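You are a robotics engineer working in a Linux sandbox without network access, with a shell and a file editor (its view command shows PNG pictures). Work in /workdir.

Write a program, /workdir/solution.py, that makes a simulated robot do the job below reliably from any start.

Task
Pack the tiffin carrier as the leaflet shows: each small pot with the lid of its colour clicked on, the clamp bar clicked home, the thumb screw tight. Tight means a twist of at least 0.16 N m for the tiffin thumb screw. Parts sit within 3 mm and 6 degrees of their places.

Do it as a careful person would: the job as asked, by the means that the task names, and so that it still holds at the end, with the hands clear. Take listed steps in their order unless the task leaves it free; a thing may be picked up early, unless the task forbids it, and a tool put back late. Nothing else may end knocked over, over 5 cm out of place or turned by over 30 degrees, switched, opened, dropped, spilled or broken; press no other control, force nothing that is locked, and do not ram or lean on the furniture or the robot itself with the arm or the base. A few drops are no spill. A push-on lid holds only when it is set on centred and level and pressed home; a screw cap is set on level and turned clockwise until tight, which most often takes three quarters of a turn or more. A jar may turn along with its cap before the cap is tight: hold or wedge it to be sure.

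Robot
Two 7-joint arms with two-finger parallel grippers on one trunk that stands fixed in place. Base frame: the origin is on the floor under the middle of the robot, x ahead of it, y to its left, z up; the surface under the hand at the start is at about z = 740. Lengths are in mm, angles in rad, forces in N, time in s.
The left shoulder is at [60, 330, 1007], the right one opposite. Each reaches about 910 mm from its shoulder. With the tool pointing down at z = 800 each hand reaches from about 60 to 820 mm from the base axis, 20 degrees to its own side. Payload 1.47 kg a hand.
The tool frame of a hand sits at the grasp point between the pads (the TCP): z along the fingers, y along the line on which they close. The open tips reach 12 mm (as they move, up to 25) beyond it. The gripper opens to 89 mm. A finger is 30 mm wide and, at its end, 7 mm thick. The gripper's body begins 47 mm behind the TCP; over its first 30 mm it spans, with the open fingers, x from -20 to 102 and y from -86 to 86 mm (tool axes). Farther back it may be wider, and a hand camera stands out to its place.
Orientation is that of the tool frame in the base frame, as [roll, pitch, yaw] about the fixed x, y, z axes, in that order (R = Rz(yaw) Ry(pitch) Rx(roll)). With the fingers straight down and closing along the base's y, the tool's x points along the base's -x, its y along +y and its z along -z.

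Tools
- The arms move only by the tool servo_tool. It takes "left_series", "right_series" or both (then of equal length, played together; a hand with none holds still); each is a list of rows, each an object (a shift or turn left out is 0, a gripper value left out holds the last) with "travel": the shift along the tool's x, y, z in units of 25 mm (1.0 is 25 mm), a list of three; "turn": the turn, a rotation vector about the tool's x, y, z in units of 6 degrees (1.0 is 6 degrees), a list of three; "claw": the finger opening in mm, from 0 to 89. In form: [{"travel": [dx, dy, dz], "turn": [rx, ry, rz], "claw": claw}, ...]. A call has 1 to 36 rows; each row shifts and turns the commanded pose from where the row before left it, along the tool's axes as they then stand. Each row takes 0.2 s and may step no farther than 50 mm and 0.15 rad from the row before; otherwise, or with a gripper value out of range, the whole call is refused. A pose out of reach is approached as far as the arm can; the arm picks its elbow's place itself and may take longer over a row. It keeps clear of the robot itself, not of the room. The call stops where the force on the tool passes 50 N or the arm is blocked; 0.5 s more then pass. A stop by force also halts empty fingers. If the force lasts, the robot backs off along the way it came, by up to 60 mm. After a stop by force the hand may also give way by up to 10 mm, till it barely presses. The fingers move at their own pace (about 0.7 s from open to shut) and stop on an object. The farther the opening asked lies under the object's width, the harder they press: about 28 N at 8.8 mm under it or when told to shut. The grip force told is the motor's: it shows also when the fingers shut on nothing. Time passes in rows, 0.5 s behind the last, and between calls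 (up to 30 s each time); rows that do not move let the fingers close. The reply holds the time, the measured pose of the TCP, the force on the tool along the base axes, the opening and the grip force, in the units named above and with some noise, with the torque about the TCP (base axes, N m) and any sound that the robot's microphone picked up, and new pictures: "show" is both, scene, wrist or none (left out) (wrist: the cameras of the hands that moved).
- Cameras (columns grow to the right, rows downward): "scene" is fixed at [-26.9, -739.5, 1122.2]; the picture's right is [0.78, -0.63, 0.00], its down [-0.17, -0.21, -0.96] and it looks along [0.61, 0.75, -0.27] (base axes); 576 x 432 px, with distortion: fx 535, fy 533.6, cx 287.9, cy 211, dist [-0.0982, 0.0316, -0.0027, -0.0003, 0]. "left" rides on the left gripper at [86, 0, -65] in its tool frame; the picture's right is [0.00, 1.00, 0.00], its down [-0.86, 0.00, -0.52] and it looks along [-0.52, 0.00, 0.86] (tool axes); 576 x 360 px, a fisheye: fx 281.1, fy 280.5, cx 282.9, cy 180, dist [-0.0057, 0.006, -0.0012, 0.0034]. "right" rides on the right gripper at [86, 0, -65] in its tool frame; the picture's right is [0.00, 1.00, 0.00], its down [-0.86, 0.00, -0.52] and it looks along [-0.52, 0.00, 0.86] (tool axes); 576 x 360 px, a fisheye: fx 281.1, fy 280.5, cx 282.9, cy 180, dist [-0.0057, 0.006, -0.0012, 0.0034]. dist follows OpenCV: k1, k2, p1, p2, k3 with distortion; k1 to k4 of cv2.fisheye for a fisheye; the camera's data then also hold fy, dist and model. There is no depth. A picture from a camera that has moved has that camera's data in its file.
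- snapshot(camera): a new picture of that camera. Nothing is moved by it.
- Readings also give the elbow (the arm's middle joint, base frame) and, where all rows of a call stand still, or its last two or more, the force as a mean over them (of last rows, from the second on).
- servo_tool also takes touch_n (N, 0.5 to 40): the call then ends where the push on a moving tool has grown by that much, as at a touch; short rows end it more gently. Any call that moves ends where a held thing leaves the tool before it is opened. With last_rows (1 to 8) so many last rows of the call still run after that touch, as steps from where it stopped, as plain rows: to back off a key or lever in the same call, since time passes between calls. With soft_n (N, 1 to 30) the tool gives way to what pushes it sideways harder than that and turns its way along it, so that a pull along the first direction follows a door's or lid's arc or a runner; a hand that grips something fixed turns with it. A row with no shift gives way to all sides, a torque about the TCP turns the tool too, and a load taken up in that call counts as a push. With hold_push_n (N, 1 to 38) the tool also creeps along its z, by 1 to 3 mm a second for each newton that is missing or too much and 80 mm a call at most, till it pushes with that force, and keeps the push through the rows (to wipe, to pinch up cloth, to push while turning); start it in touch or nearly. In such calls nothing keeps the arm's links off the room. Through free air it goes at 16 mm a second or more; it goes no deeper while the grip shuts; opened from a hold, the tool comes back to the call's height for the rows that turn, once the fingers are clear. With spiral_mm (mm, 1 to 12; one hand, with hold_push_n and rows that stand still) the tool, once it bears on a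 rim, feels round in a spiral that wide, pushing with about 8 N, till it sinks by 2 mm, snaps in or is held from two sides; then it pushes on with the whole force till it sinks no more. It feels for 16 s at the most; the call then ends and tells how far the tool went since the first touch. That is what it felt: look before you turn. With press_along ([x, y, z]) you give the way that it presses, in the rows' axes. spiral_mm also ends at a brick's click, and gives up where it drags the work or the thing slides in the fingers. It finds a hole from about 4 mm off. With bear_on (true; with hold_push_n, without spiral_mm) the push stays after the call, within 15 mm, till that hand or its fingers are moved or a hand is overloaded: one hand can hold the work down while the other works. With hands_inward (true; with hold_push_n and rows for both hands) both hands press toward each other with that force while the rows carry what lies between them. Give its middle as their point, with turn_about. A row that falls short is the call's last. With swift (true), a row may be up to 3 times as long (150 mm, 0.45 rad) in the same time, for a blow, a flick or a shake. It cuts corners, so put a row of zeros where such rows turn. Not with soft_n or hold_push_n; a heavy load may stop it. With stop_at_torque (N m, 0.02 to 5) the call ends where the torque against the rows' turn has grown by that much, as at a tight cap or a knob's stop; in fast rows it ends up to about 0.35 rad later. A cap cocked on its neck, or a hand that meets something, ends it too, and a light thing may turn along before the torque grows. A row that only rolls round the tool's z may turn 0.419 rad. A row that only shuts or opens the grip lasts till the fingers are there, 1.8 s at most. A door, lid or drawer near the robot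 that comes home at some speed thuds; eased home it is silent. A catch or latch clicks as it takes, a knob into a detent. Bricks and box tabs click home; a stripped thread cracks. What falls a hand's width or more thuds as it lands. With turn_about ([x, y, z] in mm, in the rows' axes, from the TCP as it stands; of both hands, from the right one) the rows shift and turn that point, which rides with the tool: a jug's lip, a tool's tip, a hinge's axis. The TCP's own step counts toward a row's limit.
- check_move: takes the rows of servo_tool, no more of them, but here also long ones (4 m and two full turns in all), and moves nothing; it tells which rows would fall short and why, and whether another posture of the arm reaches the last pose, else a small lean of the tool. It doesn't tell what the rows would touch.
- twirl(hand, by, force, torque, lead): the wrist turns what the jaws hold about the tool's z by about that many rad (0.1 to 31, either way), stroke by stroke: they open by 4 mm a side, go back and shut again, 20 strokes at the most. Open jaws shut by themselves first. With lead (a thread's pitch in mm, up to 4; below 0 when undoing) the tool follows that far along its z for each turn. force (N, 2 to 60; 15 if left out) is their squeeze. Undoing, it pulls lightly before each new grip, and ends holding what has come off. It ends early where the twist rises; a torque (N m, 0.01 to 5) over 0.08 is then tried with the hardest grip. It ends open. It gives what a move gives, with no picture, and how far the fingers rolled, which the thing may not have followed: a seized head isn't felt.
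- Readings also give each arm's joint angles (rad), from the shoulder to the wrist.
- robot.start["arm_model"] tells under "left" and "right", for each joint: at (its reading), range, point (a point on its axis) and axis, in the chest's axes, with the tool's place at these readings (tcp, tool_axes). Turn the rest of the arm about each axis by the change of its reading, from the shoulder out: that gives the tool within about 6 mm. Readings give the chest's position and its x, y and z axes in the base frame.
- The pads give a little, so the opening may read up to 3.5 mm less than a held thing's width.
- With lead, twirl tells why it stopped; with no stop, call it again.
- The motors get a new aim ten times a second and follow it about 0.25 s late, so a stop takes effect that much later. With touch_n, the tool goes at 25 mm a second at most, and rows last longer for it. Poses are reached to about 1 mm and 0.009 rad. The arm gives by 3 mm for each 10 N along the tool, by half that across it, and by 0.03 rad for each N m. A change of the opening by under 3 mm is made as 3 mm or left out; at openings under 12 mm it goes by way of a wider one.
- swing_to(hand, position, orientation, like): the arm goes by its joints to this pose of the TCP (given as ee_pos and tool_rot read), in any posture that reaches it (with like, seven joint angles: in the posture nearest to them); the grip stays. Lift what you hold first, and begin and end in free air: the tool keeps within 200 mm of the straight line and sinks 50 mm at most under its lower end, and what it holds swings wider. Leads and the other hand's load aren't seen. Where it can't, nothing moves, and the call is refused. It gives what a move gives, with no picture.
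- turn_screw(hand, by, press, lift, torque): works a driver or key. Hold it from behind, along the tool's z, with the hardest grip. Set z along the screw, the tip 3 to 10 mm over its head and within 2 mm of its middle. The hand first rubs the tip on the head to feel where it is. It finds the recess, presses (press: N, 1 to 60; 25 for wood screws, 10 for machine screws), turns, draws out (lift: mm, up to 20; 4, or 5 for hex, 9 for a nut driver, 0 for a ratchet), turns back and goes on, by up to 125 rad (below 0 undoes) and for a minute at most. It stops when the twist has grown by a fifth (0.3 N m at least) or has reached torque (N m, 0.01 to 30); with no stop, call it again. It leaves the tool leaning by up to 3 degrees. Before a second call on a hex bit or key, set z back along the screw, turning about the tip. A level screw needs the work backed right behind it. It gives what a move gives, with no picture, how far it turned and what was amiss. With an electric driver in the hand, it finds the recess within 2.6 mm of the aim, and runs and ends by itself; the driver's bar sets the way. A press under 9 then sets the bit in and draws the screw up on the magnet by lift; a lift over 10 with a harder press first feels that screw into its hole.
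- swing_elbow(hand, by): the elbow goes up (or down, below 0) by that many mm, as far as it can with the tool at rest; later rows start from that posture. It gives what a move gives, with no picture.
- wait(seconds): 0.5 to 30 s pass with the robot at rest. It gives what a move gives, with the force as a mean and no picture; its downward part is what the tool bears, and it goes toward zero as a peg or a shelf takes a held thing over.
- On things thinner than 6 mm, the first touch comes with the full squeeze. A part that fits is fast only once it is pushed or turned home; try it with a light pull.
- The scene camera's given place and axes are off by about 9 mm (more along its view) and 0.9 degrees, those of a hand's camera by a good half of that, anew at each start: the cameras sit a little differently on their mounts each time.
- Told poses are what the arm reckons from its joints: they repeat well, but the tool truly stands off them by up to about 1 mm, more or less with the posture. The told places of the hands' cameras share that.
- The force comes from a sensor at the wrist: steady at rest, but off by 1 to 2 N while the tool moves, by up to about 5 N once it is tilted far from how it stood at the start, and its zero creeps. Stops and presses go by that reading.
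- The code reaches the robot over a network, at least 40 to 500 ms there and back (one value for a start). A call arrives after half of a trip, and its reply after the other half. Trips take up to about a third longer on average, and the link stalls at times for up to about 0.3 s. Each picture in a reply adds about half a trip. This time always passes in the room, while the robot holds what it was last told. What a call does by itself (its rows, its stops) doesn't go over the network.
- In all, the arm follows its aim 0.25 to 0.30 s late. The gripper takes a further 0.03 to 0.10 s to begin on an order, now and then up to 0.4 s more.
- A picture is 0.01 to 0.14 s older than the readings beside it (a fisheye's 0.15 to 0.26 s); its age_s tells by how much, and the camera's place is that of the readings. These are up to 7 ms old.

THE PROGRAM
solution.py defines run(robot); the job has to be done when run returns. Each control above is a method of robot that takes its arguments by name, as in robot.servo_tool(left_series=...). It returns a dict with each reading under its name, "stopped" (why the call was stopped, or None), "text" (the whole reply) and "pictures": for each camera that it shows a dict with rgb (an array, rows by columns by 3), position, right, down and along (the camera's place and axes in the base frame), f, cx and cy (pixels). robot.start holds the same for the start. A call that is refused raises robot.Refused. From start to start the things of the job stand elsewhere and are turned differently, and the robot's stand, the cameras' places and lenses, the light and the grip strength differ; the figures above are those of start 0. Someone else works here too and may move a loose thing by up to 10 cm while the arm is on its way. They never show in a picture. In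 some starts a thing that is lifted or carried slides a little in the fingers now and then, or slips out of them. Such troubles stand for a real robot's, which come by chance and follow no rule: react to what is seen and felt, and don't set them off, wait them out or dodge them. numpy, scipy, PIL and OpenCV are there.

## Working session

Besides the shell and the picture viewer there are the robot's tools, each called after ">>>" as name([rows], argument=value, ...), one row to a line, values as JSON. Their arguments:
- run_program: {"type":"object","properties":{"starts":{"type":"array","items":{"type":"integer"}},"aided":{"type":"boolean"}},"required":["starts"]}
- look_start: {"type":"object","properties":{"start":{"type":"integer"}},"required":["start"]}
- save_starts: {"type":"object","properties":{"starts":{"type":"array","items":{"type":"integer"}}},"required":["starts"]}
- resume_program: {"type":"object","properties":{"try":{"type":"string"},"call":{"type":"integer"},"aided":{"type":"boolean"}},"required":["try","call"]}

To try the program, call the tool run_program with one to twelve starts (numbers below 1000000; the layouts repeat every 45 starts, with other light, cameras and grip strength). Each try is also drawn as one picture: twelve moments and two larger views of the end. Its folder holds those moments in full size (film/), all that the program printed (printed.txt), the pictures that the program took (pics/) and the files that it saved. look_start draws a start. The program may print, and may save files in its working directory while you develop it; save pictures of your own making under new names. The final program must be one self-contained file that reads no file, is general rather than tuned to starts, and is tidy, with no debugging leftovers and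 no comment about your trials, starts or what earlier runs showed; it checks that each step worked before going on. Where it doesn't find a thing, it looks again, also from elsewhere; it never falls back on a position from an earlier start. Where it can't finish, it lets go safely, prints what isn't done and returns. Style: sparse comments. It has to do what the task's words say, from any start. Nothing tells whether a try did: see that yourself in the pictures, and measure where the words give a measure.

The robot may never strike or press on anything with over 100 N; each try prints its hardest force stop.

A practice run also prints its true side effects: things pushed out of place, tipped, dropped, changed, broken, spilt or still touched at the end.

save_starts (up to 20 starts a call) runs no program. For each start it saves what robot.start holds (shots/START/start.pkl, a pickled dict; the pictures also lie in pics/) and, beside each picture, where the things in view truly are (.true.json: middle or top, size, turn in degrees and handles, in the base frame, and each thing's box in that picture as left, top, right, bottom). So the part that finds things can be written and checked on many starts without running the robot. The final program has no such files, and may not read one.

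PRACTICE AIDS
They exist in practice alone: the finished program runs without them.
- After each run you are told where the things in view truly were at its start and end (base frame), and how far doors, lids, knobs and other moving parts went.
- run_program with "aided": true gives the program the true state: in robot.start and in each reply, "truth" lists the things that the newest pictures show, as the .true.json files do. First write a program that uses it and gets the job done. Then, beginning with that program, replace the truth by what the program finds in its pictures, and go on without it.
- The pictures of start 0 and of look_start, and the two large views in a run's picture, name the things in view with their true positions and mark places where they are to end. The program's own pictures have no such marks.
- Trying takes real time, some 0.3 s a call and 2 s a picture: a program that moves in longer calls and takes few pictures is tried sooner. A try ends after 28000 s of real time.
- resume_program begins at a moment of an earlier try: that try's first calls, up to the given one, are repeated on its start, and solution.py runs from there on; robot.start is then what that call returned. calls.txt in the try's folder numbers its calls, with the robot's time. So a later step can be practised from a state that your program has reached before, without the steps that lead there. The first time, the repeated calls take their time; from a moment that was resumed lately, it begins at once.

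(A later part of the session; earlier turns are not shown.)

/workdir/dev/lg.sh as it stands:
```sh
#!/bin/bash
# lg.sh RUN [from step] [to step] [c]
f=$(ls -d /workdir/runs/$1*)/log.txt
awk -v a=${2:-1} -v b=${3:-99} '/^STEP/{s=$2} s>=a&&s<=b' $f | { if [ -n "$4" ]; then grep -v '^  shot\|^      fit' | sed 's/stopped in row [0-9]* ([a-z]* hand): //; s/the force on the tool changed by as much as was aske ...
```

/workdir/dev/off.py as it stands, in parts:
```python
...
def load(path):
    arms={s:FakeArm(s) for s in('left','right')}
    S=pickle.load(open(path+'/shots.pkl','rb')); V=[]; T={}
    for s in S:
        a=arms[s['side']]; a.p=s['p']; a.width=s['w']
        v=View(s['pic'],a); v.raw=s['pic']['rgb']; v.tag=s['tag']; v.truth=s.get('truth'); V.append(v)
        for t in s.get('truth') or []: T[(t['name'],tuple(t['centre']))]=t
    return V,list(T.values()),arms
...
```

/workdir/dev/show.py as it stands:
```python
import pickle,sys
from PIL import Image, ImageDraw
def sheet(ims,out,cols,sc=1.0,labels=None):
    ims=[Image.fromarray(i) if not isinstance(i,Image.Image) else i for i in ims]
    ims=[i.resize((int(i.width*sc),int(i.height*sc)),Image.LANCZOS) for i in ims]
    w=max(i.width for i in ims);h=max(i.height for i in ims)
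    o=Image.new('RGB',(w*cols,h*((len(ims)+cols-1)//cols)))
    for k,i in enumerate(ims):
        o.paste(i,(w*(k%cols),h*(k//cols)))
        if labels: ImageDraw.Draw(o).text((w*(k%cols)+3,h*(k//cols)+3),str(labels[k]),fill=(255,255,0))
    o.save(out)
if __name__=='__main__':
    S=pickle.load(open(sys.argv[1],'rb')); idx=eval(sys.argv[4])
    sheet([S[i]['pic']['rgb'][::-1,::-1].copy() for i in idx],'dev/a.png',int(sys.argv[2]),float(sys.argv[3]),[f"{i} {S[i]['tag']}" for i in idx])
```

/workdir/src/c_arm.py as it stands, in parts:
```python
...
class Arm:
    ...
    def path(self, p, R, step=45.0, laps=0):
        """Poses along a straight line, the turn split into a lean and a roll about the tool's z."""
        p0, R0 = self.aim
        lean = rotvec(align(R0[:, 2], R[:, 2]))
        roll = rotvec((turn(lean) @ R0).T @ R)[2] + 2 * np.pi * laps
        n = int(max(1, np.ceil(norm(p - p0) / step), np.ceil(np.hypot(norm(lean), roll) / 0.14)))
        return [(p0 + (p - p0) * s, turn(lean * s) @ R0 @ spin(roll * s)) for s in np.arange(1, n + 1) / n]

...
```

```bash
cd /workdir && cat > dev/pick.py <<'EOF'
# pick.py cols scale run:tag,tag run:tag ...
import sys,pickle,glob; sys.path.insert(0,'dev')
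from show import sheet
ims=[];lab=[]
for a in sys.argv[3:]:
    run,tags=a.split(':'); S={s['tag']:s for s in pickle.load(open(glob.glob(f'runs/{run}*')[0]+'/shots.pkl','rb'))}
    for t in tags.split(','): ims.append(S['c'+t]['pic']['rgb'][::-1,::-1].copy()); lab.append(run[-3:]+' c'+t)
sheet(ims,'dev/a.png',int(sys.argv[1]),float(sys.argv[2]),lab)
EOF
python3 dev/pick.py 2 1.1 029_start2:121 029_start3:302,323,316; dev/lg.sh 029_start4 1 10 c | grep -v "grasp\| n[0-9]* p \|show\|^ take" | cut -c1-150 | grep -v "touch_n.*q7 [-0-9.]* $" | sed -n 1,75p
```

```text
STEP 1 the rice tin in the frame
 NOT THERE rice tin [589.1 241.5 752. ] err [ 28.1 -49.5 0.5] dyaw -0.2 tilt 0/0
 search ['rice tin'] missing []
 hold rice tin [ 0.2 55.8 54. ] ax [-0.2 0.4] [550.5 90.4 972.5] err [ 0.4 0.6 -0. ] dyaw 1.0 tilt 0/1
 carrier True frame [550.7 90.4 752. ] err [0.7 0.4 0. ] dyaw -0.1 tilt 0/0
 c67 l n23 {'touch_n': 3} p [495.7 90.6 811.6] yaw -91 lean 1 F [ 0. 0.5 -2.4] w 5.6 27.3 q7 1.9 TOUCH
 lower True want [550.7 90.4 758.3] got [551.9 90.1 758.1]
 nested True (array([551.6, 90.8, 756.1]), array([0.8, 0.4]), np.float32(0.87)) [552.4 91. 758.3] err [ 0.4 -0. 0.8] dyaw 0.4 tilt 0/0
DONE 1 call 73 77s [552.4 91. 758.3] err [ 0.4 -0. 0.8] dyaw 0.4 tilt 0/0
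STEP 2 the dal tin in the frame
 hold dal tin [-0.3 56.1 53.5] ax [0.3 0.1] [551.5 90.8 972. ] err [ 0.4 -0.1 0.5] dyaw 1.5 tilt 0/1
 carrier True rice tin [552.4 91. 758.3] err [ 0.4 -0. 0.8] dyaw 0.4 tilt 0/0
 c91 l n23 {'touch_n': 3} p [495.3 93.9 851.5] yaw -93 lean 1 F [ 0.5 0. -2.1] w 5.6 27.3 q7 1.9 TOUCH
 lower True want [551.2 90.5 798.3] got [551.6 91.1 798.3]
 nested True (array([550.9, 91.4, 797.1]), array([0.3, 0.2]), np.float32(0.88)) [551.1 91.5 798.3] err [0.1 0.5 0.8] dyaw -0.1 tilt 0/0
DONE 2 call 97 59s [551.1 91.5 798.3] err [0.1 0.5 0.8] dyaw -0.1 tilt 0/0
STEP 3 the egg curry tin in the frame
 hold egg curry tin [ 0.1 56.2 53. ] ax [-0.1 -0. ] [550.9 90.5 971.7] err [0.8 0.6 1.2] dyaw 0.8 tilt 0/1
 carrier True dal tin [551.1 91.5 798.3] err [0.1 0.5 0.8] dyaw -0.1 tilt 0/0
 c114 l n23 {'touch_n': 3} p [494.9 93.2 891.3] yaw -92 lean 0 F [-0.2 0.7 -1.9] w 5.6 27.7 q7 2.0 TOUCH
 lower True want [551. 91. 838.3] got [551.1 91. 838.3]
 nested True (array([550.8, 91.2, 837.6]), array([-0.2, -0. ]), np.float32(0.89)) [550.8 91.1 838.3] err [0.8 0.1 0.8] dyaw 0.2 tilt 0/0
DONE 3 call 120 58s [550.8 91.1 838.3] err [0.8 0.1 0.8] dyaw 0.2 tilt 0/0
STEP 4 the divided tin in the frame
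 hold divided tin [ -0. -56.2 53.7] ax [0. 0.] [551.6 91.6 972.5] err [ 0.6 -0.4 -0. ] dyaw -1.7 tilt 0/0
 carrier True egg curry tin [550.8 91.1 838.3] err [0.8 0.1 0.8] dyaw 0.2 tilt 0/0
 c138 l n23 {'touch_n': 3} p [495. 91.5 931.8] yaw 90 lean 0 F [-0.3 0. -0.2] w 5.6 27.1 q7 -1.1 TOUCH
 lower True want [550.9 90.7 878.3] got [551.3 91.2 878.2]
 nested True (array([551.1, 91.3, 877.6]), array([-0.3, 0.1]), np.float32(0.89)) [551.1 91.4 878.3] err [0.1 0.4 0.8] dyaw 0.4 tilt 0/0
DONE 4 call 144 46s [551.1 91.4 878.3] err [0.1 0.4 0.8] dyaw 0.4 tilt 0/0
STEP 5 the pickle pot in its place
 hold pickle pot [-5.9 0.1 38.7] ax [-0.2 0. ] [517.7 90.7 972.2] err [-0.4 -0.3 0.2] dyaw 0.0 tilt 0/0
 carrier True divided tin [550.5 90.6 878.3] err [-0.5 -0.4 0.8] dyaw 0.4 tilt 0/0
 c161 r n16 {'touch_n': 2.0} p [524.4 90.4 921.7] yaw -179 lean 0 F [ 0.2 -0.4 0.6] w 33.7 14.6 q7 0.6 TOUCH
 lower True want [517.5 90.3 883.3] got [518.5 90.2 883. ]
 carrier True divided tin [550.4 90.5 878.3] err [-0.6 -0.5 0.8] dyaw 0.4 tilt 0/0
 compartment True [ 1. -0. 0.] [518.4 90.2 883.3] err [-0.6 -0.8 0.3] dyaw 0.0 tilt 0/0
DONE 5 call 165 35s [518.4 90.2 883.3] err [-0.6 -0.8 0.3] dyaw 0.0 tilt 0/0
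STEP 6 the chutney pot in its place
 !! TROUBLE 177 the held thing left the tool; the commanded pose is now the measured 
STEP 6 the chutney pot in its place
 NOT THERE chutney pot [355.3 146.9 752. ] err [-14.5 5.6 -0. ] dyaw 0.0 tilt 4/0
 search ['chutney pot'] missing []
 hold chutney pot [ 6.4 0.2 38.5] ax [-0.1 0.1] [582.6 89.3 972.1] err [-0.4 -0.7 0.1] dyaw 0.0 tilt 0/0
 carrier True divided tin [550.4 90.7 878.3] err [-0.6 -0.3 0.8] dyaw 0.4 tilt 0/0
 c196 r n17 {'touch_n': 2.0} p [577.8 91. 921.6] yaw -179 lean 0 F [ 0.2 -0.3 0.7] w 33.7 16.3 q7 0.6 TOUCH
 lower True want [583.4 90.9 883.3] got [584.1 90.8 883.1]
 carrier True divided tin [550.4 90.4 878.3] err [-0.6 -0.6 0.8] dyaw 0.4 tilt 0/0
 compartment True [0.2 0.1 0. ] [583.6 90.8 883.3] err [-0.4 -1.2 0.3] dyaw 0.0 tilt 0/0
DONE 6 call 200 36s [583.6 90.8 883.3] err [-0.4 -1.2 0.3] dyaw 0.0 tilt 0/0
STEP 7 the pickle pot lid clicked on
 hold pickle pot lid [-4.9 0.2 26.7] ax [-0.1 0. ] [518.8 89.9 978.7] err [ 0.8 -1.1 -0.5] dyaw 0.0 tilt 0/0
 carrier True divided tin [550.4 90.3 878.3] err [-0.6 -0.7 0.8] dyaw 0.4 tilt 0/0
 c217 r n26 {'touch_n': 2.0} p [523.8 89.7 926. ] yaw -179 lean 0 F [ 0.3 -0.6 0.8] w 38.3 15.1 q7 0.6 TOUCH
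 lower True want [518.4 90.2 899.3] got [518.9 89.5 899.3]
 c222 r n13 {'touch_n': 2} p [519.1 90.1 934.9] yaw 180 lean 0 F [ 0. -0.5 0.7] w 0.0 21.8 q7 0.6 TOUCH
 c223 r n5 {'hold_push_n': 12} p [519.8 90.7 934.1] yaw -180 lean 1 F [-1.2 -1.6 11. ] w 0.0 22.9 q7 0.6 
 c224 r n5 {'hold_push_n': 16} p [520.2 91.1 933.8] yaw -180 lean 1 F [-1.6 -1.6 15.7] w 0.0 22.2 q7 0.6 
 c225 r n5 {'hold_push_n': 20} p [520.5 91.6 932.9] yaw -180 lean 1 F [-3.1 -2.7 19.9] w 0.0 22.3 q7 0.6 ['heard: snap']
DONE 7 call 229 56s [519.1 89.4 899.3] err [ 2.1 -0.6 1.1] dyaw 0.0 tilt 0/0
STEP 8 the chutney pot lid clicked on
 hold chutney pot lid [ 4.5 0.2 26.3] ax [-0. -0.2] [583.8 89.8 980.9] err [ 0.7 -0.2 0.7] dyaw 0.0 tilt 0/0
 carrier True divided tin [550.7 90.9 878.3] err [-0.3 -0.1 0.8] dyaw 0.4 tilt 0/0
 c246 r n27 {'touch_n': 2.0} p [579.3 90.4 925.4] yaw -179 lean 0 F [ 0. -0.7 0.4] w 39.6 17.0 q7 0.6 TOUCH
 lower True want [583.6 90.8 899.3] got [583.9 90.4 899.1]
 c251 r n13 {'touch_n': 2} p [584.2 90.8 934.9] yaw -180 lean 0 F [ 0.1 -0.4 0.6] w 0.0 22.0 q7 0.6 TOUCH
 c252 r n5 {'hold_push_n': 12} p [584.8 91.1 934.1] yaw -180 lean 1 F [-1. -1.2 11.3] w 0.0 22.0 q7 0.6 
 c253 r n5 {'hold_push_n': 16} p [585.2 91.4 933. ] yaw -180 lean 1 F [-2.4 -2.3 15.4] w 0.0 22.1 q7 0.6 ['heard: snap']
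DONE 8 call 257 56s [583.6 90.2 899.3] err [-0.4 -0.8 1.1] dyaw 0.0 tilt 0/0
STEP 9 the first laddoo in its place
 hold first laddoo [-0.7 0.2 39.4] ax [-0.3 -0.2] [551.4 55.6 970.4] err [ 0.4 -1.5 -0.6] dyaw 0.0 tilt 0/0
 carrier True divided tin [551.2 90.3 878.3] err [ 0.2 -1.7 0.8] dyaw 0.4 tilt 0/0
 c275 r n17 {'touch_n': 2.0} p [551.1 55.9 922.1] yaw -90 lean 1 F [-0.1 -0.7 0.6] w 32.0 4.3 q7 -1.0 TOUCH
 lower True want [551.5 56.3 883.3] got [551.1 55. 882.7]
 carrier True divided tin [550.6 89.8 878.3] err [ 0.6 -1.2 0.8] dyaw 0.4 tilt 0/0
```

View /workdir/dev/a.png

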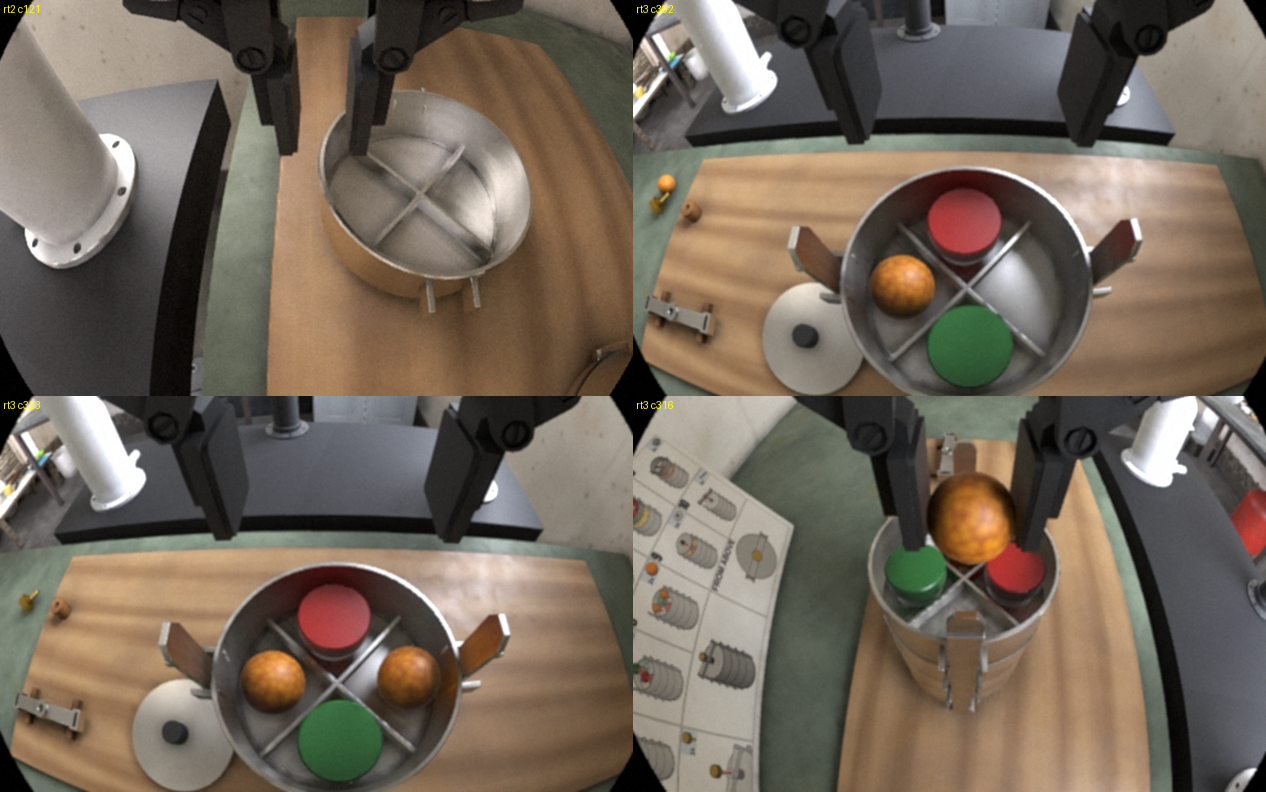

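```bash
cd /workdir && cat > dev/ev.sh <<'EOF'
#!/bin/bash
# ev.sh RUN FROM TO : events only
dev/lg.sh $1 $2 $3 c | grep -v "grasp\|show\|^ take\|carrier True" | awk '/^ c[0-9]/ {if ($0 !~ /TOUCH|left the|heard|blocked|reach|force/) next} {print}' | sed 's/ dyaw 0.0//; s/{.touch_n.: \([0-9.]*\)}/t\1/; s/ q7 [-0-9.]*//; s/; the commanded.*//' | cut -c1-${4:-140}
EOF
chmod +x dev/ev.sh; dev/ev.sh 029_start4 9 10 | head -70; grep -A0 "c17[2-8] " runs/029_start4/log.txt | tr -s ' ' | cut -c1-200
```

```text
STEP 9 the first laddoo in its place
 hold first laddoo [-0.7 0.2 39.4] ax [-0.3 -0.2] [551.4 55.6 970.4] err [ 0.4 -1.5 -0.6] tilt 0/0
 c275 r n17 t2.0 p [551.1 55.9 922.1] yaw -90 lean 1 F [-0.1 -0.7 0.6] w 32.0 4.3 TOUCH
 lower True want [551.5 56.3 883.3] got [551.1 55. 882.7]
 compartment False [-0.8 -1.9 0. ] [550.1 54.9 883.3] err [ 0.1 -1.1 0.3] tilt 0/0
 hold first laddoo [-0.6 0.3 39.2] ax [-0.3 -0.2] [550.5 56. 971.9] err [ 0.5 -0. 0.9] tilt 0/0
 c293 r n16 t2.0 p [550.4 55.1 923.2] yaw -90 lean 0 F [ 0.2 -0.6 0.2] w 31.7 2.3 TOUCH
 lower True want [551. 55. 883.3] got [550.6 54.3 884. ]
 compartment False [-1.1 -2.4 0. ] [549.4 53.3 883.3] err [-0.6 -0.7 0.3] tilt 0/0
 c301 r n9 t5 p [549.9 54. 946.3] yaw -90 lean 0 F [ 0.8 0.5 -0.1] w 35.3 0.0 TOUCH
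 !! TROUBLE 301 the first laddoo does not sit in its place
STEP 9 the first laddoo in its place
 c305 r n4 p [ 548.7 51.6 1015.9] yaw -90 lean 18 F [ 0.2 -0.5 -0.4] w 44.6 0.0 ['right hand out of reach, approached as far as the arm can:
 c307 r n2 p [ 548.9 50.5 1007.9] yaw -90 lean 20 F [ 0.5 -0.7 0.3] w 44.6 0.0 ['right hand out of reach, approached as far as the arm can: 
 c309 r n5 p [546.9 48.9 982.1] yaw -90 lean 24 F [ 0.2 -0.5 -0.1] w 44.6 0.2 ['right hand out of reach, approached as far as the arm can: r
 c310 r n20 t5 p [548. 49.8 944.9] yaw -90 lean 28 F [1.3 0.9 0.9] w 44.6 0.2 TOUCH
 c311 r n3 p [547.7 48.9 949.2] yaw -90 lean 28 F [ 0.5 -0.6 0. ] w 44.6 0.1 ['right hand out of reach, approached as far as the arm can: ro
 c314 r n4 p [ 547.3 49.2 1014.7] yaw 90 lean 19 F [ 0.5 -0.4 -0.1] w 44.6 0.1 ['right hand out of reach, approached as far as the arm can: 
 c316 r n2 p [546.8 48.4 997.8] yaw 90 lean 22 F [ 0.6 -0.6 -0.3] w 44.6 0.0 ['right hand out of reach, approached as far as the arm can: ro
 c318 r n5 p [547. 47.6 984.5] yaw 90 lean 24 F [ 0.4 -0.6 0.1] w 44.6 0.0 ['right hand out of reach, approached as far as the arm can: row 
 c319 r n20 t5 p [547.6 49.1 945.4] yaw 90 lean 28 F [1.6 0.5 1.4] w 44.6 0.1 TOUCH
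 c320 r n3 p [546.8 48.2 949.5] yaw 90 lean 28 F [ 0.4 -0.7 0. ] w 44.6 0.0 ['right hand out of reach, approached as far as the arm can: row
 !! set_aside
 c338 r n25 t3 p [508. -83.8 792.5] yaw 120 lean 29 F [-0.2 -1.2 0.1] w 32.0 3.1 TOUCH
 lower True want [508.4 -85.1 752. ] got [508.3 -84.5 752.3]
 hold first laddoo [-0.2 0.2 37.7] ax [0.1 0. ] [550.5 53.8 972.1] err [ 0.6 -1.3 0.1] tilt 0/0
 c359 r n17 t2.0 p [550.4 53.3 920.6] yaw -90 lean 0 F [ 0.3 -0.5 0.2] w 32.7 4.5 TOUCH
 lower True want [551. 54.1 883.3] got [550.5 53.3 882.9]
 compartment True [-0.7 -1.7 0. ] [549.3 51.9 883.3] err [ 0.3 -1.1 0.3] tilt 0/0
DONE 9 call 363 137s [549.3 51.9 883.3] err [ 0.3 -1.1 0.3] tilt 0/0
STEP 10 the second laddoo in its place
 hold second laddoo [-0.1 0.4 36.8] ax [ 0. -0.] [549.8 121.3 972.2] err [ 0.8 -0.7 0.2] tilt 0/0
 c379 r n23 t3.0 p [549.9 121.2 934. ] yaw -89 lean 0 F [ 0.2 -1. 0.6] w 32.3 4.5 TOUCH
 lower False want [549.7 121.1 883.3] got [550.2 121.2 897.2]
 hold second laddoo [-0.1 0.3 36.8] ax [ 0. -0.] [549.4 121. 972.1] err [ 0.4 -1. 0.1] tilt 0/0
 c384 r n23 t3.0 p [549.3 121.7 934. ] yaw -90 lean 0 F [-0.1 -0.9 0.8] w 32.3 4.6 TOUCH
 lower False want [550.1 120.9 883.3] got [549.7 121.5 897.2]
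 hold second laddoo [ 0. 0.3 36.8] ax [ 0. -0.] [549.9 120.6 972.1] err [ 0.8 -0.3 0.1] tilt 0/0
 c389 r n23 t3.0 p [549.8 119.8 933.9] yaw -89 lean 0 F [ 0.1 -0.6 0.7] w 32.3 4.6 TOUCH
 lower False want [549.9 119.6 883.3] got [550.2 119.7 897.1]
 hold second laddoo [-0.1 0.1 36.8] ax [ 0. -0.] [550.3 121.6 972.2] err [ 0.3 -1.4 0.2] tilt 0/0
 c394 r n23 t3.0 p [549.9 122.7 933.7] yaw -89 lean 0 F [ 0.3 -0.4 1.2] w 32.3 4.9 TOUCH
 lower False want [549.9 122.1 883.3] got [549.9 122.4 896.9]
 hold second laddoo [-0. 0.3 36.8] ax [ 0. -0.] [550.1 120.4 971.5] err [ 1.1 -0.7 -0.5] tilt 0/0
 c399 r n23 t3.0 p [551.1 121.6 934. ] yaw -90 lean 0 F [ 0. -0.7 0.7] w 32.3 4.7 TOUCH
 lower False want [551.3 121.2 883.3] got [551.4 121.7 897.2]
 hold second laddoo [-0. 0.3 36.8] ax [ 0. -0.] [550. 120.9 971.8] err [ 1. -1. -0.2] tilt 0/0
 c404 r n23 t3.0 p [548.2 120.8 934. ] yaw -89 lean 0 F [ 0. -0.6 0.3] w 32.3 4.9 TOUCH
 lower False want [548.5 121.3 883.3] got [548.5 120.8 897.2]
 hold second laddoo [-0.1 0.4 36.8] ax [ 0. -0.] [549.2 121. 971.7] err [ 0.2 -1. -0.3] tilt 0/0
 c409 r n23 t3.0 p [549.8 118.7 934.2] yaw -90 lean 0 F [ 0. -0.5 0.7] w 32.3 4.4 TOUCH
 lower False want [549.8 118.1 883.3] got [550.1 118.7 897.4]
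 hold second laddoo [-0.1 0.4 36.8] ax [ 0. -0.] [549.7 120.8 971.9] err [ 0.8 -0.2 -0.1] tilt 0/1
 c414 r n24 t3.0 p [549.3 123.5 933.9] yaw -89 lean 0 F [ 0.1 -0.9 0.7] w 32.0 4.3 TOUCH
 lower False want [549.8 123.9 883.3] got [549.5 123.4 897.1]
 !! TROUBLE 414 the second laddoo does not go into its place
 !! set_aside
 c419 r n24 t3 p [412.7 202.8 789.4] yaw -30 lean 0 F [ 0.1 -0.5 0.5] w 32.0 4.6 TOUCH
 lower True want [412.8 203.1 752. ] got [413.1 203. 752.6]
STEP 10 the second laddoo in its place
 hold second laddoo [-0.5 0.2 37.5] ax [0.2 0. ] [549.6 122.8 970.9] err [-0.4 -0.2 -0.1] tilt 0/1
 c438 l n24 t3.0 p [550.4 121.8 934.6] yaw 90 lean 0 F [-0.5 0.1 0.5] w 32.3 4.6 TOUCH
 lower False want [550. 123.2 883.3] got [550.1 122.1 897.1]
 hold second laddoo [-0.5 0.3 37.5] ax [0.2 0. ] [549.9 123.6 972.1] err [-0.1 0.6 0.1] tilt 0/1
 c443 l n23 t3.0 p [550.6 122.9 934.5] yaw 90 lean 0 F [-0.9 0.1 0.3] w 32.3 4.6 TOUCH
 lower False want [550.1 123.5 883.3] got [550.2 123.2 897. ]
 hold second laddoo [-0.4 0.3 37.5] ax [0.2 0. ] [549.3 122.8 972.1] err [ 0.3 -0.2 0.1] tilt 0/1
 c448 l n23 t3.0 p [550.9 124.5 934.3] yaw 90 lean 0 F [-0.8 -0.1 0.9] w 32.3 5.0 TOUCH
 lower False want [550.2 124.4 883.3] got [550.4 124.7 896.8]
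 hold second laddoo [-0.4 0.3 37.5] ax [0.2 0. ] [549.6 123.5 972. ] err [ 0.6 0.6 -0. ] tilt 0/0
 c172 r servo n1 {'show': 'wrist'} p [347.9 142.5 828.3] yaw -130 lean 4 F [ 0.1 -0.4 0. ] w 45.5 0.0 q7 0.1 
--
 c173 r servo n2 p [348.6 141.7 813.9] yaw -130 lean 4 F [ 0.3 -0.4 0.1] w 45.5 0.1 q7 0.1 
 c174 r servo n8 {'touch_n': 5} p [348.9 141.9 790. ] yaw -130 lean 4 F [ 0.2 -0.4 -0.2] w 45.5 0.0 q7 0.1 
 c175 r servo n1 p [348.8 141.8 790.5] yaw -130 lean 4 F [ 0.3 -0.2 0.1] w 33.7 16.4 q7 0.1 
 c176 r servo n4 p [348.6 142. 815.5] yaw -130 lean 4 F [ 0.4 -0.2 -0.2] w 33.7 16.9 q7 0.1 
 c177 r servo n7 p [349.2 141.5 977.6] yaw -130 lean 4 F [ 0.2 -0.3 -0.4] w 28.7 0.1 q7 0.2 stopped in row 6 (right hand): the held thing left the tool; the commanded pose is now the ['heard: thud']
--
 c178 r servo n3 p [ 348.9 140.8 1010.5] yaw -130 lean 4 F [ 0. -0.3 -0.2] w 28.7 0.0 q7 0.2 
```

```bash
cd /workdir && dev/ev.sh 029_start6 9 9 | head -24; echo; dev/ev.sh 029_start7 9 10;  dev/ev.sh 029_start8 9 10; grep "c32[2-7] " runs/029_start8/log.txt | tr -s ' ' | cut -c1-200
```

```text
STEP 9 the first laddoo in its place
 hold first laddoo [-0.1 0.3 37.5] ax [-0. 0.1] [500.3 -44.2 971.8] err [ 0.3 -0.2 -0.2] tilt 0/0
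 c288 r n23 t3.0 p [500.1 -43.8 934.4] yaw -90 lean 0 F [-0.6 0. 0.6] w 32.0 7.1 TOUCH
 lower False want [500.7 -44. 883.3] got [500.5 -43.8 896.9]
 hold first laddoo [-0.2 0.3 37.5] ax [-0. 0.1] [500.2 -43.8 971.8] err [ 0.2 -0.9 -0.2] tilt 0/0
 c293 r n23 t3.0 p [500.2 -44.1 934.9] yaw -90 lean 0 F [-0.6 -0.1 0.2] w 32.0 7.3 TOUCH
 lower False want [500.4 -44.2 883.3] got [500.4 -44.4 897.4]
 hold first laddoo [-0.1 0.3 37.5] ax [-0. 0.1] [500.3 -44.5 971.6] err [ 0.3 -0.6 -0.4] tilt 0/0
 c298 r n23 t3.0 p [500.4 -45. 933.9] yaw -90 lean 0 F [-0.9 -0.2 0.1] w 32.0 6.6 TOUCH
 lower False want [500.5 -45.6 883.3] got [500.7 -45. 896.4]
 hold first laddoo [-0.1 0.3 37.5] ax [-0. 0.1] [500.7 -44.7 971.7] err [ 0.6 -0.7 -0.3] tilt 0/0
 c303 r n23 t3.0 p [500.8 -42.7 934.5] yaw -90 lean 0 F [-0.6 -0.2 0.2] w 32.0 6.8 TOUCH
 lower False want [500.6 -43.1 883.3] got [501.4 -42.8 897. ]
 hold first laddoo [-0.2 0.3 37.5] ax [-0. 0.1] [500.2 -44.4 971.9] err [ 0.2 -1.3 -0.1] tilt 0/0
 c308 r n23 t3.0 p [501.4 -44.1 933.9] yaw -90 lean 0 F [-0.4 0. -0.3] w 32.0 6.8 TOUCH
 lower False want [501.7 -44.4 883.3] got [501.8 -44.4 896.4]
 hold first laddoo [-0.1 0.4 37.5] ax [-0. 0.1] [501.2 -44.4 971.9] err [ 0.3 -0.4 -0.1] tilt 0/1
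 c313 r n23 t3.0 p [499.6 -43.9 932.7] yaw -90 lean 0 F [-0.2 -0.1 -1.1] w 32.0 7.0 TOUCH
 lower False want [499.3 -44.3 883.3] got [500.1 -43.8 895.2]
 hold first laddoo [-0.1 0.3 37.5] ax [0. 0.1] [499.9 -44.7 971.9] err [-0.1 -0.6 -0.1] tilt 0/0
 c319 r n16 t2.0 p [499.8 -46.8 920.3] yaw -90 lean 0 F [ 0. 0.5 -0.4] w 32.0 5.2 TOUCH
 lower True want [500.1 -47.4 883.3] got [500.1 -47. 882.8]
 compartment False [-0.7 -3. 0. ] [498.7 -48.6 883.3] err [-0.3 -0.6 0.3] tilt 0/0
 c327 r n9 t5 p [498.9 -48.4 946.6] yaw -89 lean 0 F [-0.3 0.8 -0.4] w 35.5 0.0 TOUCH

STEP 9 the first laddoo in its place
 hold first laddoo [-0.5 0.2 37.4] ax [ 0.1 -0. ] [599.9 8.8 973.2] err [-0.1 -0.2 0.2] tilt 0/0
 c309 r n16 t2.0 p [599.6 9.4 920.5] yaw -89 lean 0 F [-0.5 0.4 0.5] w 32.0 5.0 TOUCH
 lower True want [600.5 8.5 883.3] got [599.6 8.9 883.1]
 compartment True [-0.6 -0.5 0. ] [599.5 9.4 883.3] err [-0.5 0.4 0.3] tilt 0/0
DONE 9 call 313 39s [599.5 9.4 883.3] err [-0.5 0.4 0.3] tilt 0/0
STEP 10 the second laddoo in its place
 hold second laddoo [-0.3 -0.3 37.9] ax [-0.2 -0.3] [592. 70.8 971.9] err [-0.9 -0.2 -0.1] tilt 0/0
 c330 r n16 t2.0 p [600. 76.9 920.9] yaw -90 lean 1 F [-0.7 0.5 0.4] w 32.3 4.8 TOUCH
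 lower True want [599.6 76.3 883.3] got [599.4 76.4 883. ]
 compartment True [0.1 1. 0. ] [599.5 77.2 883.3] err [-0.5 0.2 0.3] tilt 0/0
DONE 10 call 334 37s [599.5 77.2 883.3] err [-0.5 0.2 0.3] tilt 0/0
STEP 9 the first laddoo in its place
 hold first laddoo [-0.2 0.3 37.3] ax [ 0. -0.1] [448.1 105.2 971.1] err [ 1.1 -1.8 0.1] tilt 0/0
 c282 r n16 t2.0 p [448.5 105.8 920.4] yaw -91 lean 0 F [-0.1 0. 0.5] w 31.9 4.2 TOUCH
 lower True want [449.4 105.1 883.3] got [448.7 105.6 883.1]
 compartment True [-0.8 -0.1 0. ] [446.9 105.7 883.3] err [-1.1 -0.3 0.3] tilt 0/0
DONE 9 call 286 46s [446.9 105.7 883.3] err [-1.1 -0.3 0.3] tilt 0/0
STEP 10 the second laddoo in its place
 hold second laddoo [ 0. 0.3 37.4] ax [ 0. -0.] [449.4 173.4 971.8] err [ 0.4 -1.6 -0.2] tilt 0/0
 c306 r n16 t2.0 p [450.7 171.8 920.6] yaw -92 lean 0 F [-0.1 0.1 0.7] w 32.5 7.1 TOUCH
 lower True want [450.4 172.4 883.3] got [450.9 171.9 883.2]
 compartment True [-0.1 1. 0. ] [449.8 172.7 883.3] err [-0.2 -0.3 0.3] tilt 0/0
DONE 10 call 310 42s [449.8 172.7 883.3] err [-0.2 -0.3 0.3] tilt 0/0
 c322 r servo n1 p [559.1 -22.8 789.7] yaw -130 lean 0 F [0.1 0. 0.2] w 35.5 0.2 q7 -0.3 
 c323 r servo n1 p [559. -22.7 789.9] yaw -130 lean 0 F [0.4 0.2 0.4] w 23.9 28.5 q7 -0.3 
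 c324 r servo n4 p [558.9 -22.8 815.6] yaw -130 lean 0 F [-0.1 0.1 -0.1] w 23.2 1.5 q7 -0.3 
 c325 r servo n7 p [558.9 -22.7 822.2] yaw -130 lean 0 F [0. 0.1 0.1] w 0.0 23.0 q7 -0.3 stopped in row 1 (right hand): the held thing left the tool; the commanded pose is now the 
 c326 r servo n16 p [ 559.3 -23. 1009.2] yaw -130 lean 0 F [ 0. 0.1 -0.2] w 0.0 22.7 q7 -0.3 
 c327 r servo n1 p [ 559.8 -22. 1009. ] yaw -130 lean 0 F [-0.3 0.1 0.2] w 35.9 0.0 q7 -0.3 
```

```bash
cd /workdir && grep "^  c5\(2[3-9]\|3[0-9]\|40\) \|TROUBLE 5\|^STEP" runs/029_start4/log.txt | tail -22 | tr -s ' ' | cut -c1-190 | head -12; tail -5 runs/029_start4/log.txt | tr -s ' '| cut -c1-200; echo; grep "^  c4\(7[6-9]\|8[0-9]\) " runs/029_start6/log.txt | tr -s ' ' | cut -c1-220; dev/ev.sh 029_start6 5 8 | grep "DONE\|compartment\|push"; python3 - <<'EOF'
import pickle
S={s['tag']:s for s in pickle.load(open('runs/029_start6/shots.pkl','rb'))}
k=[t for t in S if 260<int(t[1:])<288]
for t in k[-1:]: print(t,[(x['name'],x['centre']) for x in S[t]['truth'] if 'pot' in x['name'] or 'divid' in x['name']])
EOF
```

```text
STEP 10 the second laddoo in its place
STEP 10 the second laddoo in its place
 c523 l servo n1 p [ 550.4 125.2 1008.5] yaw 91 lean 0 F [-0.5 0. -0.7] w 32.0 4.6 q7 -1.2 
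 c524 l servo n1 {'show': 'wrist'} p [ 550.4 125.2 1008.6] yaw 91 lean 0 F [-0.5 -0.1 -0.4] w 32.0 4.2 q7 -1.2 
 c525 l servo n13 {'touch_n': 3.5} p [549.8 127.2 969.3] yaw 91 lean 0 F [-0.5 0. -0.5] w 32.0 4.5 q7 -1.2 
 c526 l servo n23 {'touch_n': 3.0} p [549.7 126.9 945.8] yaw 91 lean 0 F [-0.7 -0.7 0.1] w 31.4 15.3 q7 -1.2 stopped in row 14 (left hand): the force on the tool changed by as much as was as
 c527 l servo n3 p [549.7 128.2 972.5] yaw 91 lean 0 F [-0.3 0.2 -0.7] w 30.0 0.0 q7 -1.2 stopped in row 2 (left hand): the held thing left the tool; the commanded pose is now the 
 !! TROUBLE 527 stopped in row 2 (left hand): the held thing left the tool; the commanded pose is now the measured o
 c528 l servo n4 p [ 549.6 128. 1010.4] yaw 91 lean 1 F [-0.6 0.1 -0.4] w 30.0 0.1 q7 -1.2 
STEP 10 the second laddoo in its place
 c529 l servo n12 p [ 339.1 400.2 1060.8] yaw -180 lean 0 F [-0.4 0.2 -0.3] w 88.8 0.1 q7 -0.0 
 c530 r servo n13 p [ 546.3 124.8 1009.6] yaw -90 lean 0 F [ 0.2 -0.7 0.4] w 44.6 0.1 q7 -0.8 
 c537 r servo n36 {'touch_n': 5} p [545.3 121.6 941.1] yaw -90 lean 11 F [ 0.4 -0.6 -0.3] w 44.6 0.0 q7 -0.8 ['right hand out of reach, approached as far as the arm can: row 8 (row 8: the arm is stret
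 c538 r servo n6 p [544.3 121.2 945.8] yaw -90 lean 11 F [ 0.2 -1. 0.2] w 44.6 0.0 q7 -0.8 ['right hand out of reach, approached as far as the arm can: row 1 (row 1: the arm is stretched; short by 8.0
 c539 r servo n3 p [543.7 119.8 949.1] yaw -90 lean 11 F [ 0.1 -0.4 -0.2] w 44.6 0.0 q7 -0.8 ['right hand out of reach, approached as far as the arm can: row 1 (row 1: the arm is stretched; short by 1
 c540 r servo n13 p [ 340.3 -400.3 1059. ] yaw 180 lean 1 F [-0.1 -0.6 0.1] w 88.8 0.1 q7 0.1 
steps done 10 calls 540 shots 125 1266s

 c476 l servo n12 p [ 410.3 410.5 1020.2] yaw 180 lean 0 F [-0.2 -0.1 -0.1] w 88.8 0.1 q7 0.1 
 c477 l servo n1 {'show': 'wrist'} p [ 410.4 410.5 1019.5] yaw 180 lean 0 F [-0.4 0. -0.1] w 88.8 0.0 q7 0.1 
 c478 l servo n3 p [ 540. 412.3 1019.8] yaw -180 lean 0 F [-0.2 1.3 0.1] w 88.8 0.1 q7 -0.2 
 c479 l servo n1 {'show': 'wrist'} p [ 540. 410.2 1019.6] yaw -180 lean 0 F [0.1 0.5 0. ] w 88.8 0.1 q7 -0.2 
 c480 l servo n12 p [ 439.7 408. 1019.8] yaw -90 lean 0 F [-0.1 0.5 -0.1] w 88.8 0.0 q7 1.6 
 c481 l servo n1 {'show': 'wrist'} p [ 440. 408.2 1019.7] yaw -90 lean 0 F [0.2 0.5 0. ] w 88.8 0.0 q7 1.6 
 c482 l servo n12 p [ 349.4 401.2 1057.9] yaw -172 lean 0 F [-0.5 0.4 0. ] w 88.8 0.1 q7 0.5 stopped in row 12 (left hand): the arm was blocked (forearm on something outside); the com ['the left forearm leant on somethin
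 c483 l servo n1 p [ 344.1 401.2 1056.8] yaw -177 lean 1 F [-0.3 0.1 0. ] w 88.8 0.0 q7 0.4 stopped in row 1 (left hand): the arm was blocked (forearm on something outside); the comm ['the left forearm leant on something
 c484 l servo n1 p [ 339.3 400.6 1059.8] yaw -180 lean 0 F [-0.1 0.1 0. ] w 88.8 0.1 q7 0.3 ['hardest press of base, trunk or arm so far: 57 N']
 compartment True [0.7 0.5 0. ] [466.6 -10.2 883.3] err [-0.4 -0.2 0.3] tilt 0/0
DONE 5 call 180 41s [466.6 -10.2 883.3] err [-0.4 -0.2 0.3] tilt 0/0
 compartment True [-0.1 -0.1 0. ] [531.8 -10.4 883.3] err [-1.2 -0.4 0.3] tilt 0/0
DONE 6 call 201 34s [531.8 -10.4 883.3] err [-1.2 -0.4 0.3] tilt 0/0
 c234 r n5 {'hold_push_n': 25} p [468.6 -7.8 933.3] yaw -180 lean 1 F [-3.3 -1.8 24. ] w 0.0 21.9 ['heard: snap']
DONE 7 call 238 76s [467.1 -10.8 899.3] err [3.1 0.2 1.1] tilt 0/0
 c265 r n5 {'hold_push_n': 25} p [533.3 -9.3 933.4] yaw -179 lean 1 F [-3.6 -2. 24.2] w 0.0 22.2 ['heard: snap']
DONE 8 call 269 78s [528.7 -12.6 899.3] err [-0.3 -0.6 1.1] tilt 0/0
c286 [('divided tin', [500.0, -10.0, 900.0]), ('chutney pot', [529.0, -12.0, 895.0]), ('pickle pot', [465.0, -11.0, 895.0]), ('chutney pot lid', [529.0, -12.0, 904.0]), ('pickle pot lid', [465.0, -11.0, 904.0])]
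```

View /workdir/runs/029_start6/film.png

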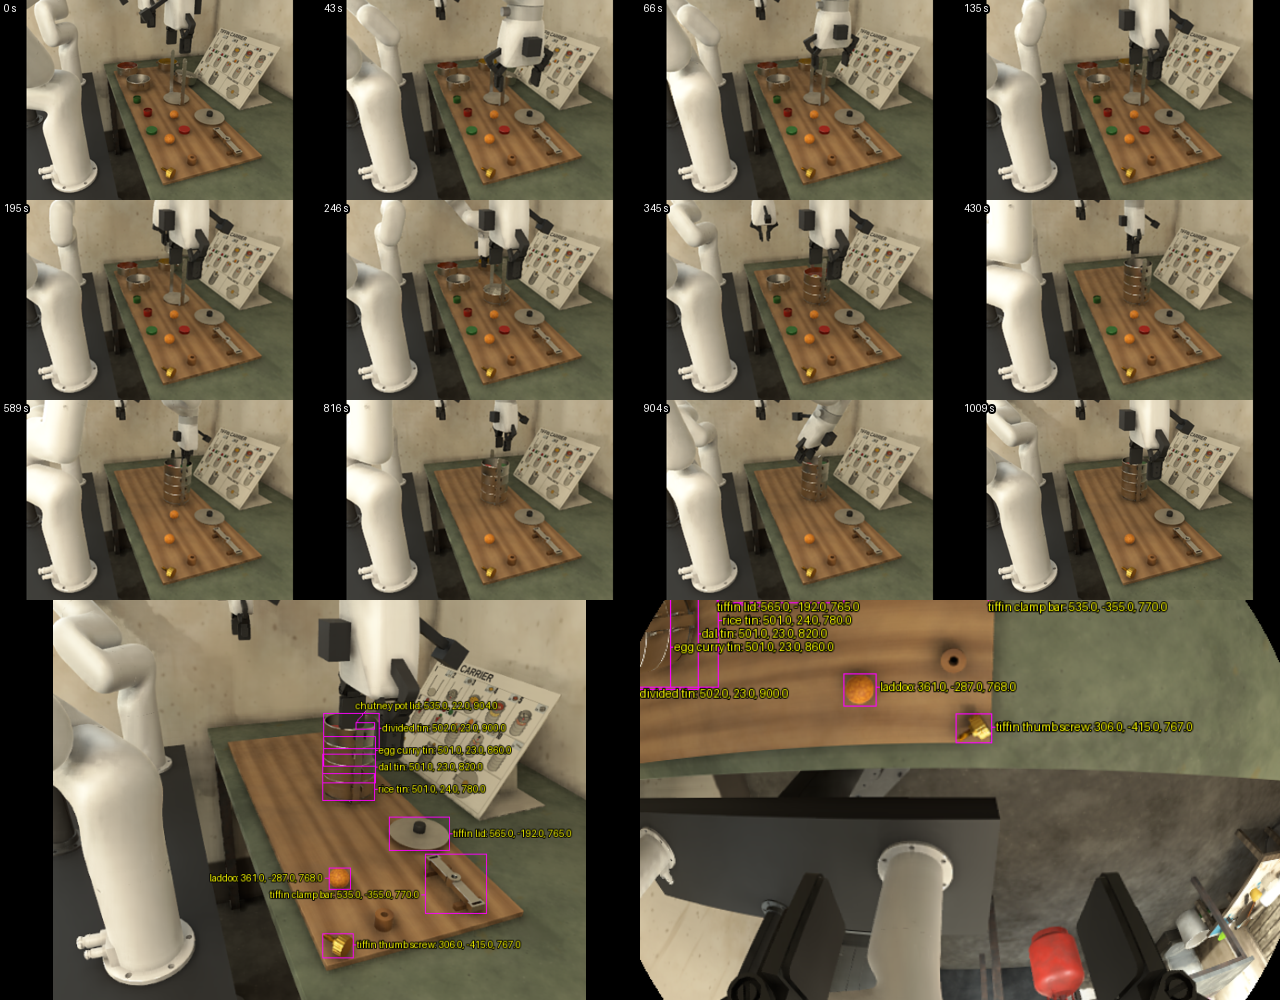

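```bash
cd /workdir && grep "^  c\(2[23][0-9]\|2[56][0-9]\) " runs/029_start6/log.txt | tr -s ' ' | cut -c1-125 | sed -n '5,17p;26,38p'; grep -h "DONE 6\|DONE 5\|DONE 7\|DONE 8" runs/029_start[78]/log.txt runs/026*/log.txt | tr -s ' ' | cut -c1-90
```

```text
 c224 r servo n10 {'touch_n': 3.0} p [470.8 -9.9 935.9] yaw -180 lean 0 F [-0.4 -0.1 -0.7] w 38.4 22.1 q7 0.6 
 c225 r servo n26 {'touch_n': 2.0} p [470.8 -10.1 925.4] yaw -180 lean 0 F [-0.4 0. 0.2] w 38.4 22.8 q7 0.6 stopped in row 19
 c226 r servo n1 p [470.7 -10.1 925.3] yaw -180 lean 0 F [-0.4 0. -0.5] w 43.5 0.0 q7 0.6 
 c227 r servo n3 p [470.6 -10.4 945.2] yaw -180 lean 0 F [-0.6 -0.1 -0.8] w 43.5 0.0 q7 0.6 
 c228 r servo n1 p [470.7 -10.3 945.1] yaw -180 lean 0 F [-0.7 -0.2 -0.9] w 0.0 22.5 q7 0.6 
 c229 r servo n1 p [465.9 -9.8 942.1] yaw -180 lean 0 F [-0.4 -0.2 -0.8] w 0.0 22.8 q7 0.6 
 c230 r servo n13 {'touch_n': 2} p [466.4 -9.9 935.6] yaw -180 lean 0 F [-0.6 -0.5 0. ] w 0.0 22.5 q7 0.6 stopped in row 9 (r
 c231 r servo n5 {'hold_push_n': 12} p [467.3 -8.8 934.8] yaw -180 lean 1 F [-2.7 -1.9 12. ] w 0.0 21.8 q7 0.6 
 c232 r servo n5 {'hold_push_n': 16} p [468.1 -8.3 934.8] yaw -180 lean 1 F [-3.3 -2.1 16.1] w 0.0 21.9 q7 0.6 
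 c233 r servo n5 {'hold_push_n': 20} p [468.3 -8.1 934.6] yaw -180 lean 1 F [-2.2 -0.9 19.6] w 0.0 21.4 q7 0.6 
 c234 r servo n5 {'hold_push_n': 25} p [468.6 -7.8 933.3] yaw -180 lean 1 F [-3.3 -1.8 24. ] w 0.0 21.9 q7 0.6 ['heard: snap'
 c235 r servo n3 p [466.9 -9.1 933.8] yaw -180 lean 1 F [0.9 0.6 4.8] w 0.0 21.8 q7 0.6 
 c236 r servo n6 p [465.5 -10.3 991.6] yaw -180 lean 0 F [-0.5 0.1 -1.1] w 0.0 22.6 q7 0.7 
 c255 r servo n11 {'touch_n': 3.0} p [526.3 -11.1 937.9] yaw -180 lean 0 F [-0.6 0.1 -0.7] w 38.7 21.7 q7 0.6 
 c256 r servo n28 {'touch_n': 2.0} p [526.5 -11.1 926.1] yaw -180 lean 0 F [-0.7 0. 0.1] w 38.7 21.9 q7 0.6 stopped in row 21
 c257 r servo n1 p [526.6 -11.1 926. ] yaw -180 lean 0 F [-0.7 0. -0.6] w 44.5 0.1 q7 0.6 
 c258 r servo n3 p [526.1 -11.3 945.1] yaw -180 lean 0 F [-0.7 -0.1 -0.7] w 44.0 0.1 q7 0.6 
 c259 r servo n1 p [526.1 -11.3 945.2] yaw -180 lean 0 F [-0.6 -0.3 -0.8] w 0.0 20.7 q7 0.6 
 c260 r servo n1 p [531.2 -11.1 942.3] yaw -180 lean 1 F [-0.6 -0.2 -0.5] w 0.0 20.3 q7 0.6 
 c261 r servo n14 {'touch_n': 2} p [531.6 -10.5 935.5] yaw -180 lean 0 F [-0.6 0. 0.2] w 0.0 21.7 q7 0.6 stopped in row 9 (ri
 c262 r servo n5 {'hold_push_n': 12} p [532.3 -10.3 934.8] yaw -180 lean 0 F [-2.8 -1.9 13. ] w 0.0 21.9 q7 0.6 
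 c263 r servo n5 {'hold_push_n': 16} p [532.9 -9.9 934.6] yaw -180 lean 1 F [-2.8 -1.8 16.6] w 0.0 21.6 q7 0.6 
 c264 r servo n5 {'hold_push_n': 20} p [533.3 -9.6 934.4] yaw -179 lean 1 F [-2.6 -1.3 20.2] w 0.0 21.5 q7 0.6 
 c265 r servo n5 {'hold_push_n': 25} p [533.3 -9.3 933.4] yaw -179 lean 1 F [-3.6 -2. 24.2] w 0.0 22.2 q7 0.6 ['heard: snap']
 c266 r servo n3 p [531.8 -10.5 934. ] yaw -179 lean 0 F [0.3 0.7 6.1] w 0.0 22.2 q7 0.6 
 c267 r servo n6 p [529.7 -11.6 989.9] yaw -179 lean 0 F [-0.7 -0.4 -1.1] w 0.0 20.6 q7 0.6 
DONE 5 call 173 38s [566.2 42. 883.3] err [-0.8 1. 0.3] dyaw 0.0 tilt 0/0
DONE 6 call 210 63s [632.5 43.2 883.3] err [-0.5 0.2 0.3] dyaw 0.0 tilt 0/0
DONE 7 call 259 113s [566.9 40.8 899.3] err [2.9 0.8 1.1] dyaw 0.0 tilt 0/0
DONE 8 call 292 78s [630.1 42. 899.3] err [ 0.1 -0. 1.1] dyaw 0.0 tilt 0/0
DONE 5 call 164 39s [417.3 140.5 883.3] err [ 0.3 -0.5 0.3] dyaw 0.0 tilt 0/0
DONE 6 call 186 38s [482.5 138.2 883.3] err [-0.5 0.2 0.3] dyaw 0.0 tilt 0/0
DONE 7 call 215 65s [419.7 138.7 899.3] err [ 2.7 -1.3 1.1] dyaw 0.0 tilt 0/0
DONE 8 call 265 110s [481.9 137.6 899.3] err [-0.1 -0.4 1.1] dyaw 0.0 tilt 0/0
DONE 5 call 162 46s [515.4 42.2 883.3] err [-1.6 0.2 0.3] dyaw 0.0 tilt 0/0
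DONE 6 call 184 47s [580. 39.4 883.3] err [-1. 1.4 0.3] dyaw 0.0 tilt 0/0
DONE 7 call 239 125s [516.7 41.7 899.3] err [0.7 0.7 1.1] dyaw 0.0 tilt 0/0
DONE 8 call 270 68s [579.8 39.9 899.3] err [-1.2 0.9 1.1] dyaw 0.0 tilt 0/0
DONE 5 call 177 49s [416.9 89.5 883.3] err [-0.1 0.5 0.3] dyaw 0.0 tilt 0/0
DONE 6 call 217 94s [482.1 90.3 883.3] err [-0.9 0.3 0.3] dyaw 0.0 tilt 0/0
DONE 7 call 248 70s [417.7 89.4 899.3] err [1.7 0.4 1.1] dyaw 0.0 tilt 0/0
DONE 8 call 279 74s [481.4 90.6 899.3] err [-0.6 0.6 1.1] dyaw 0.0 tilt 0/0
```

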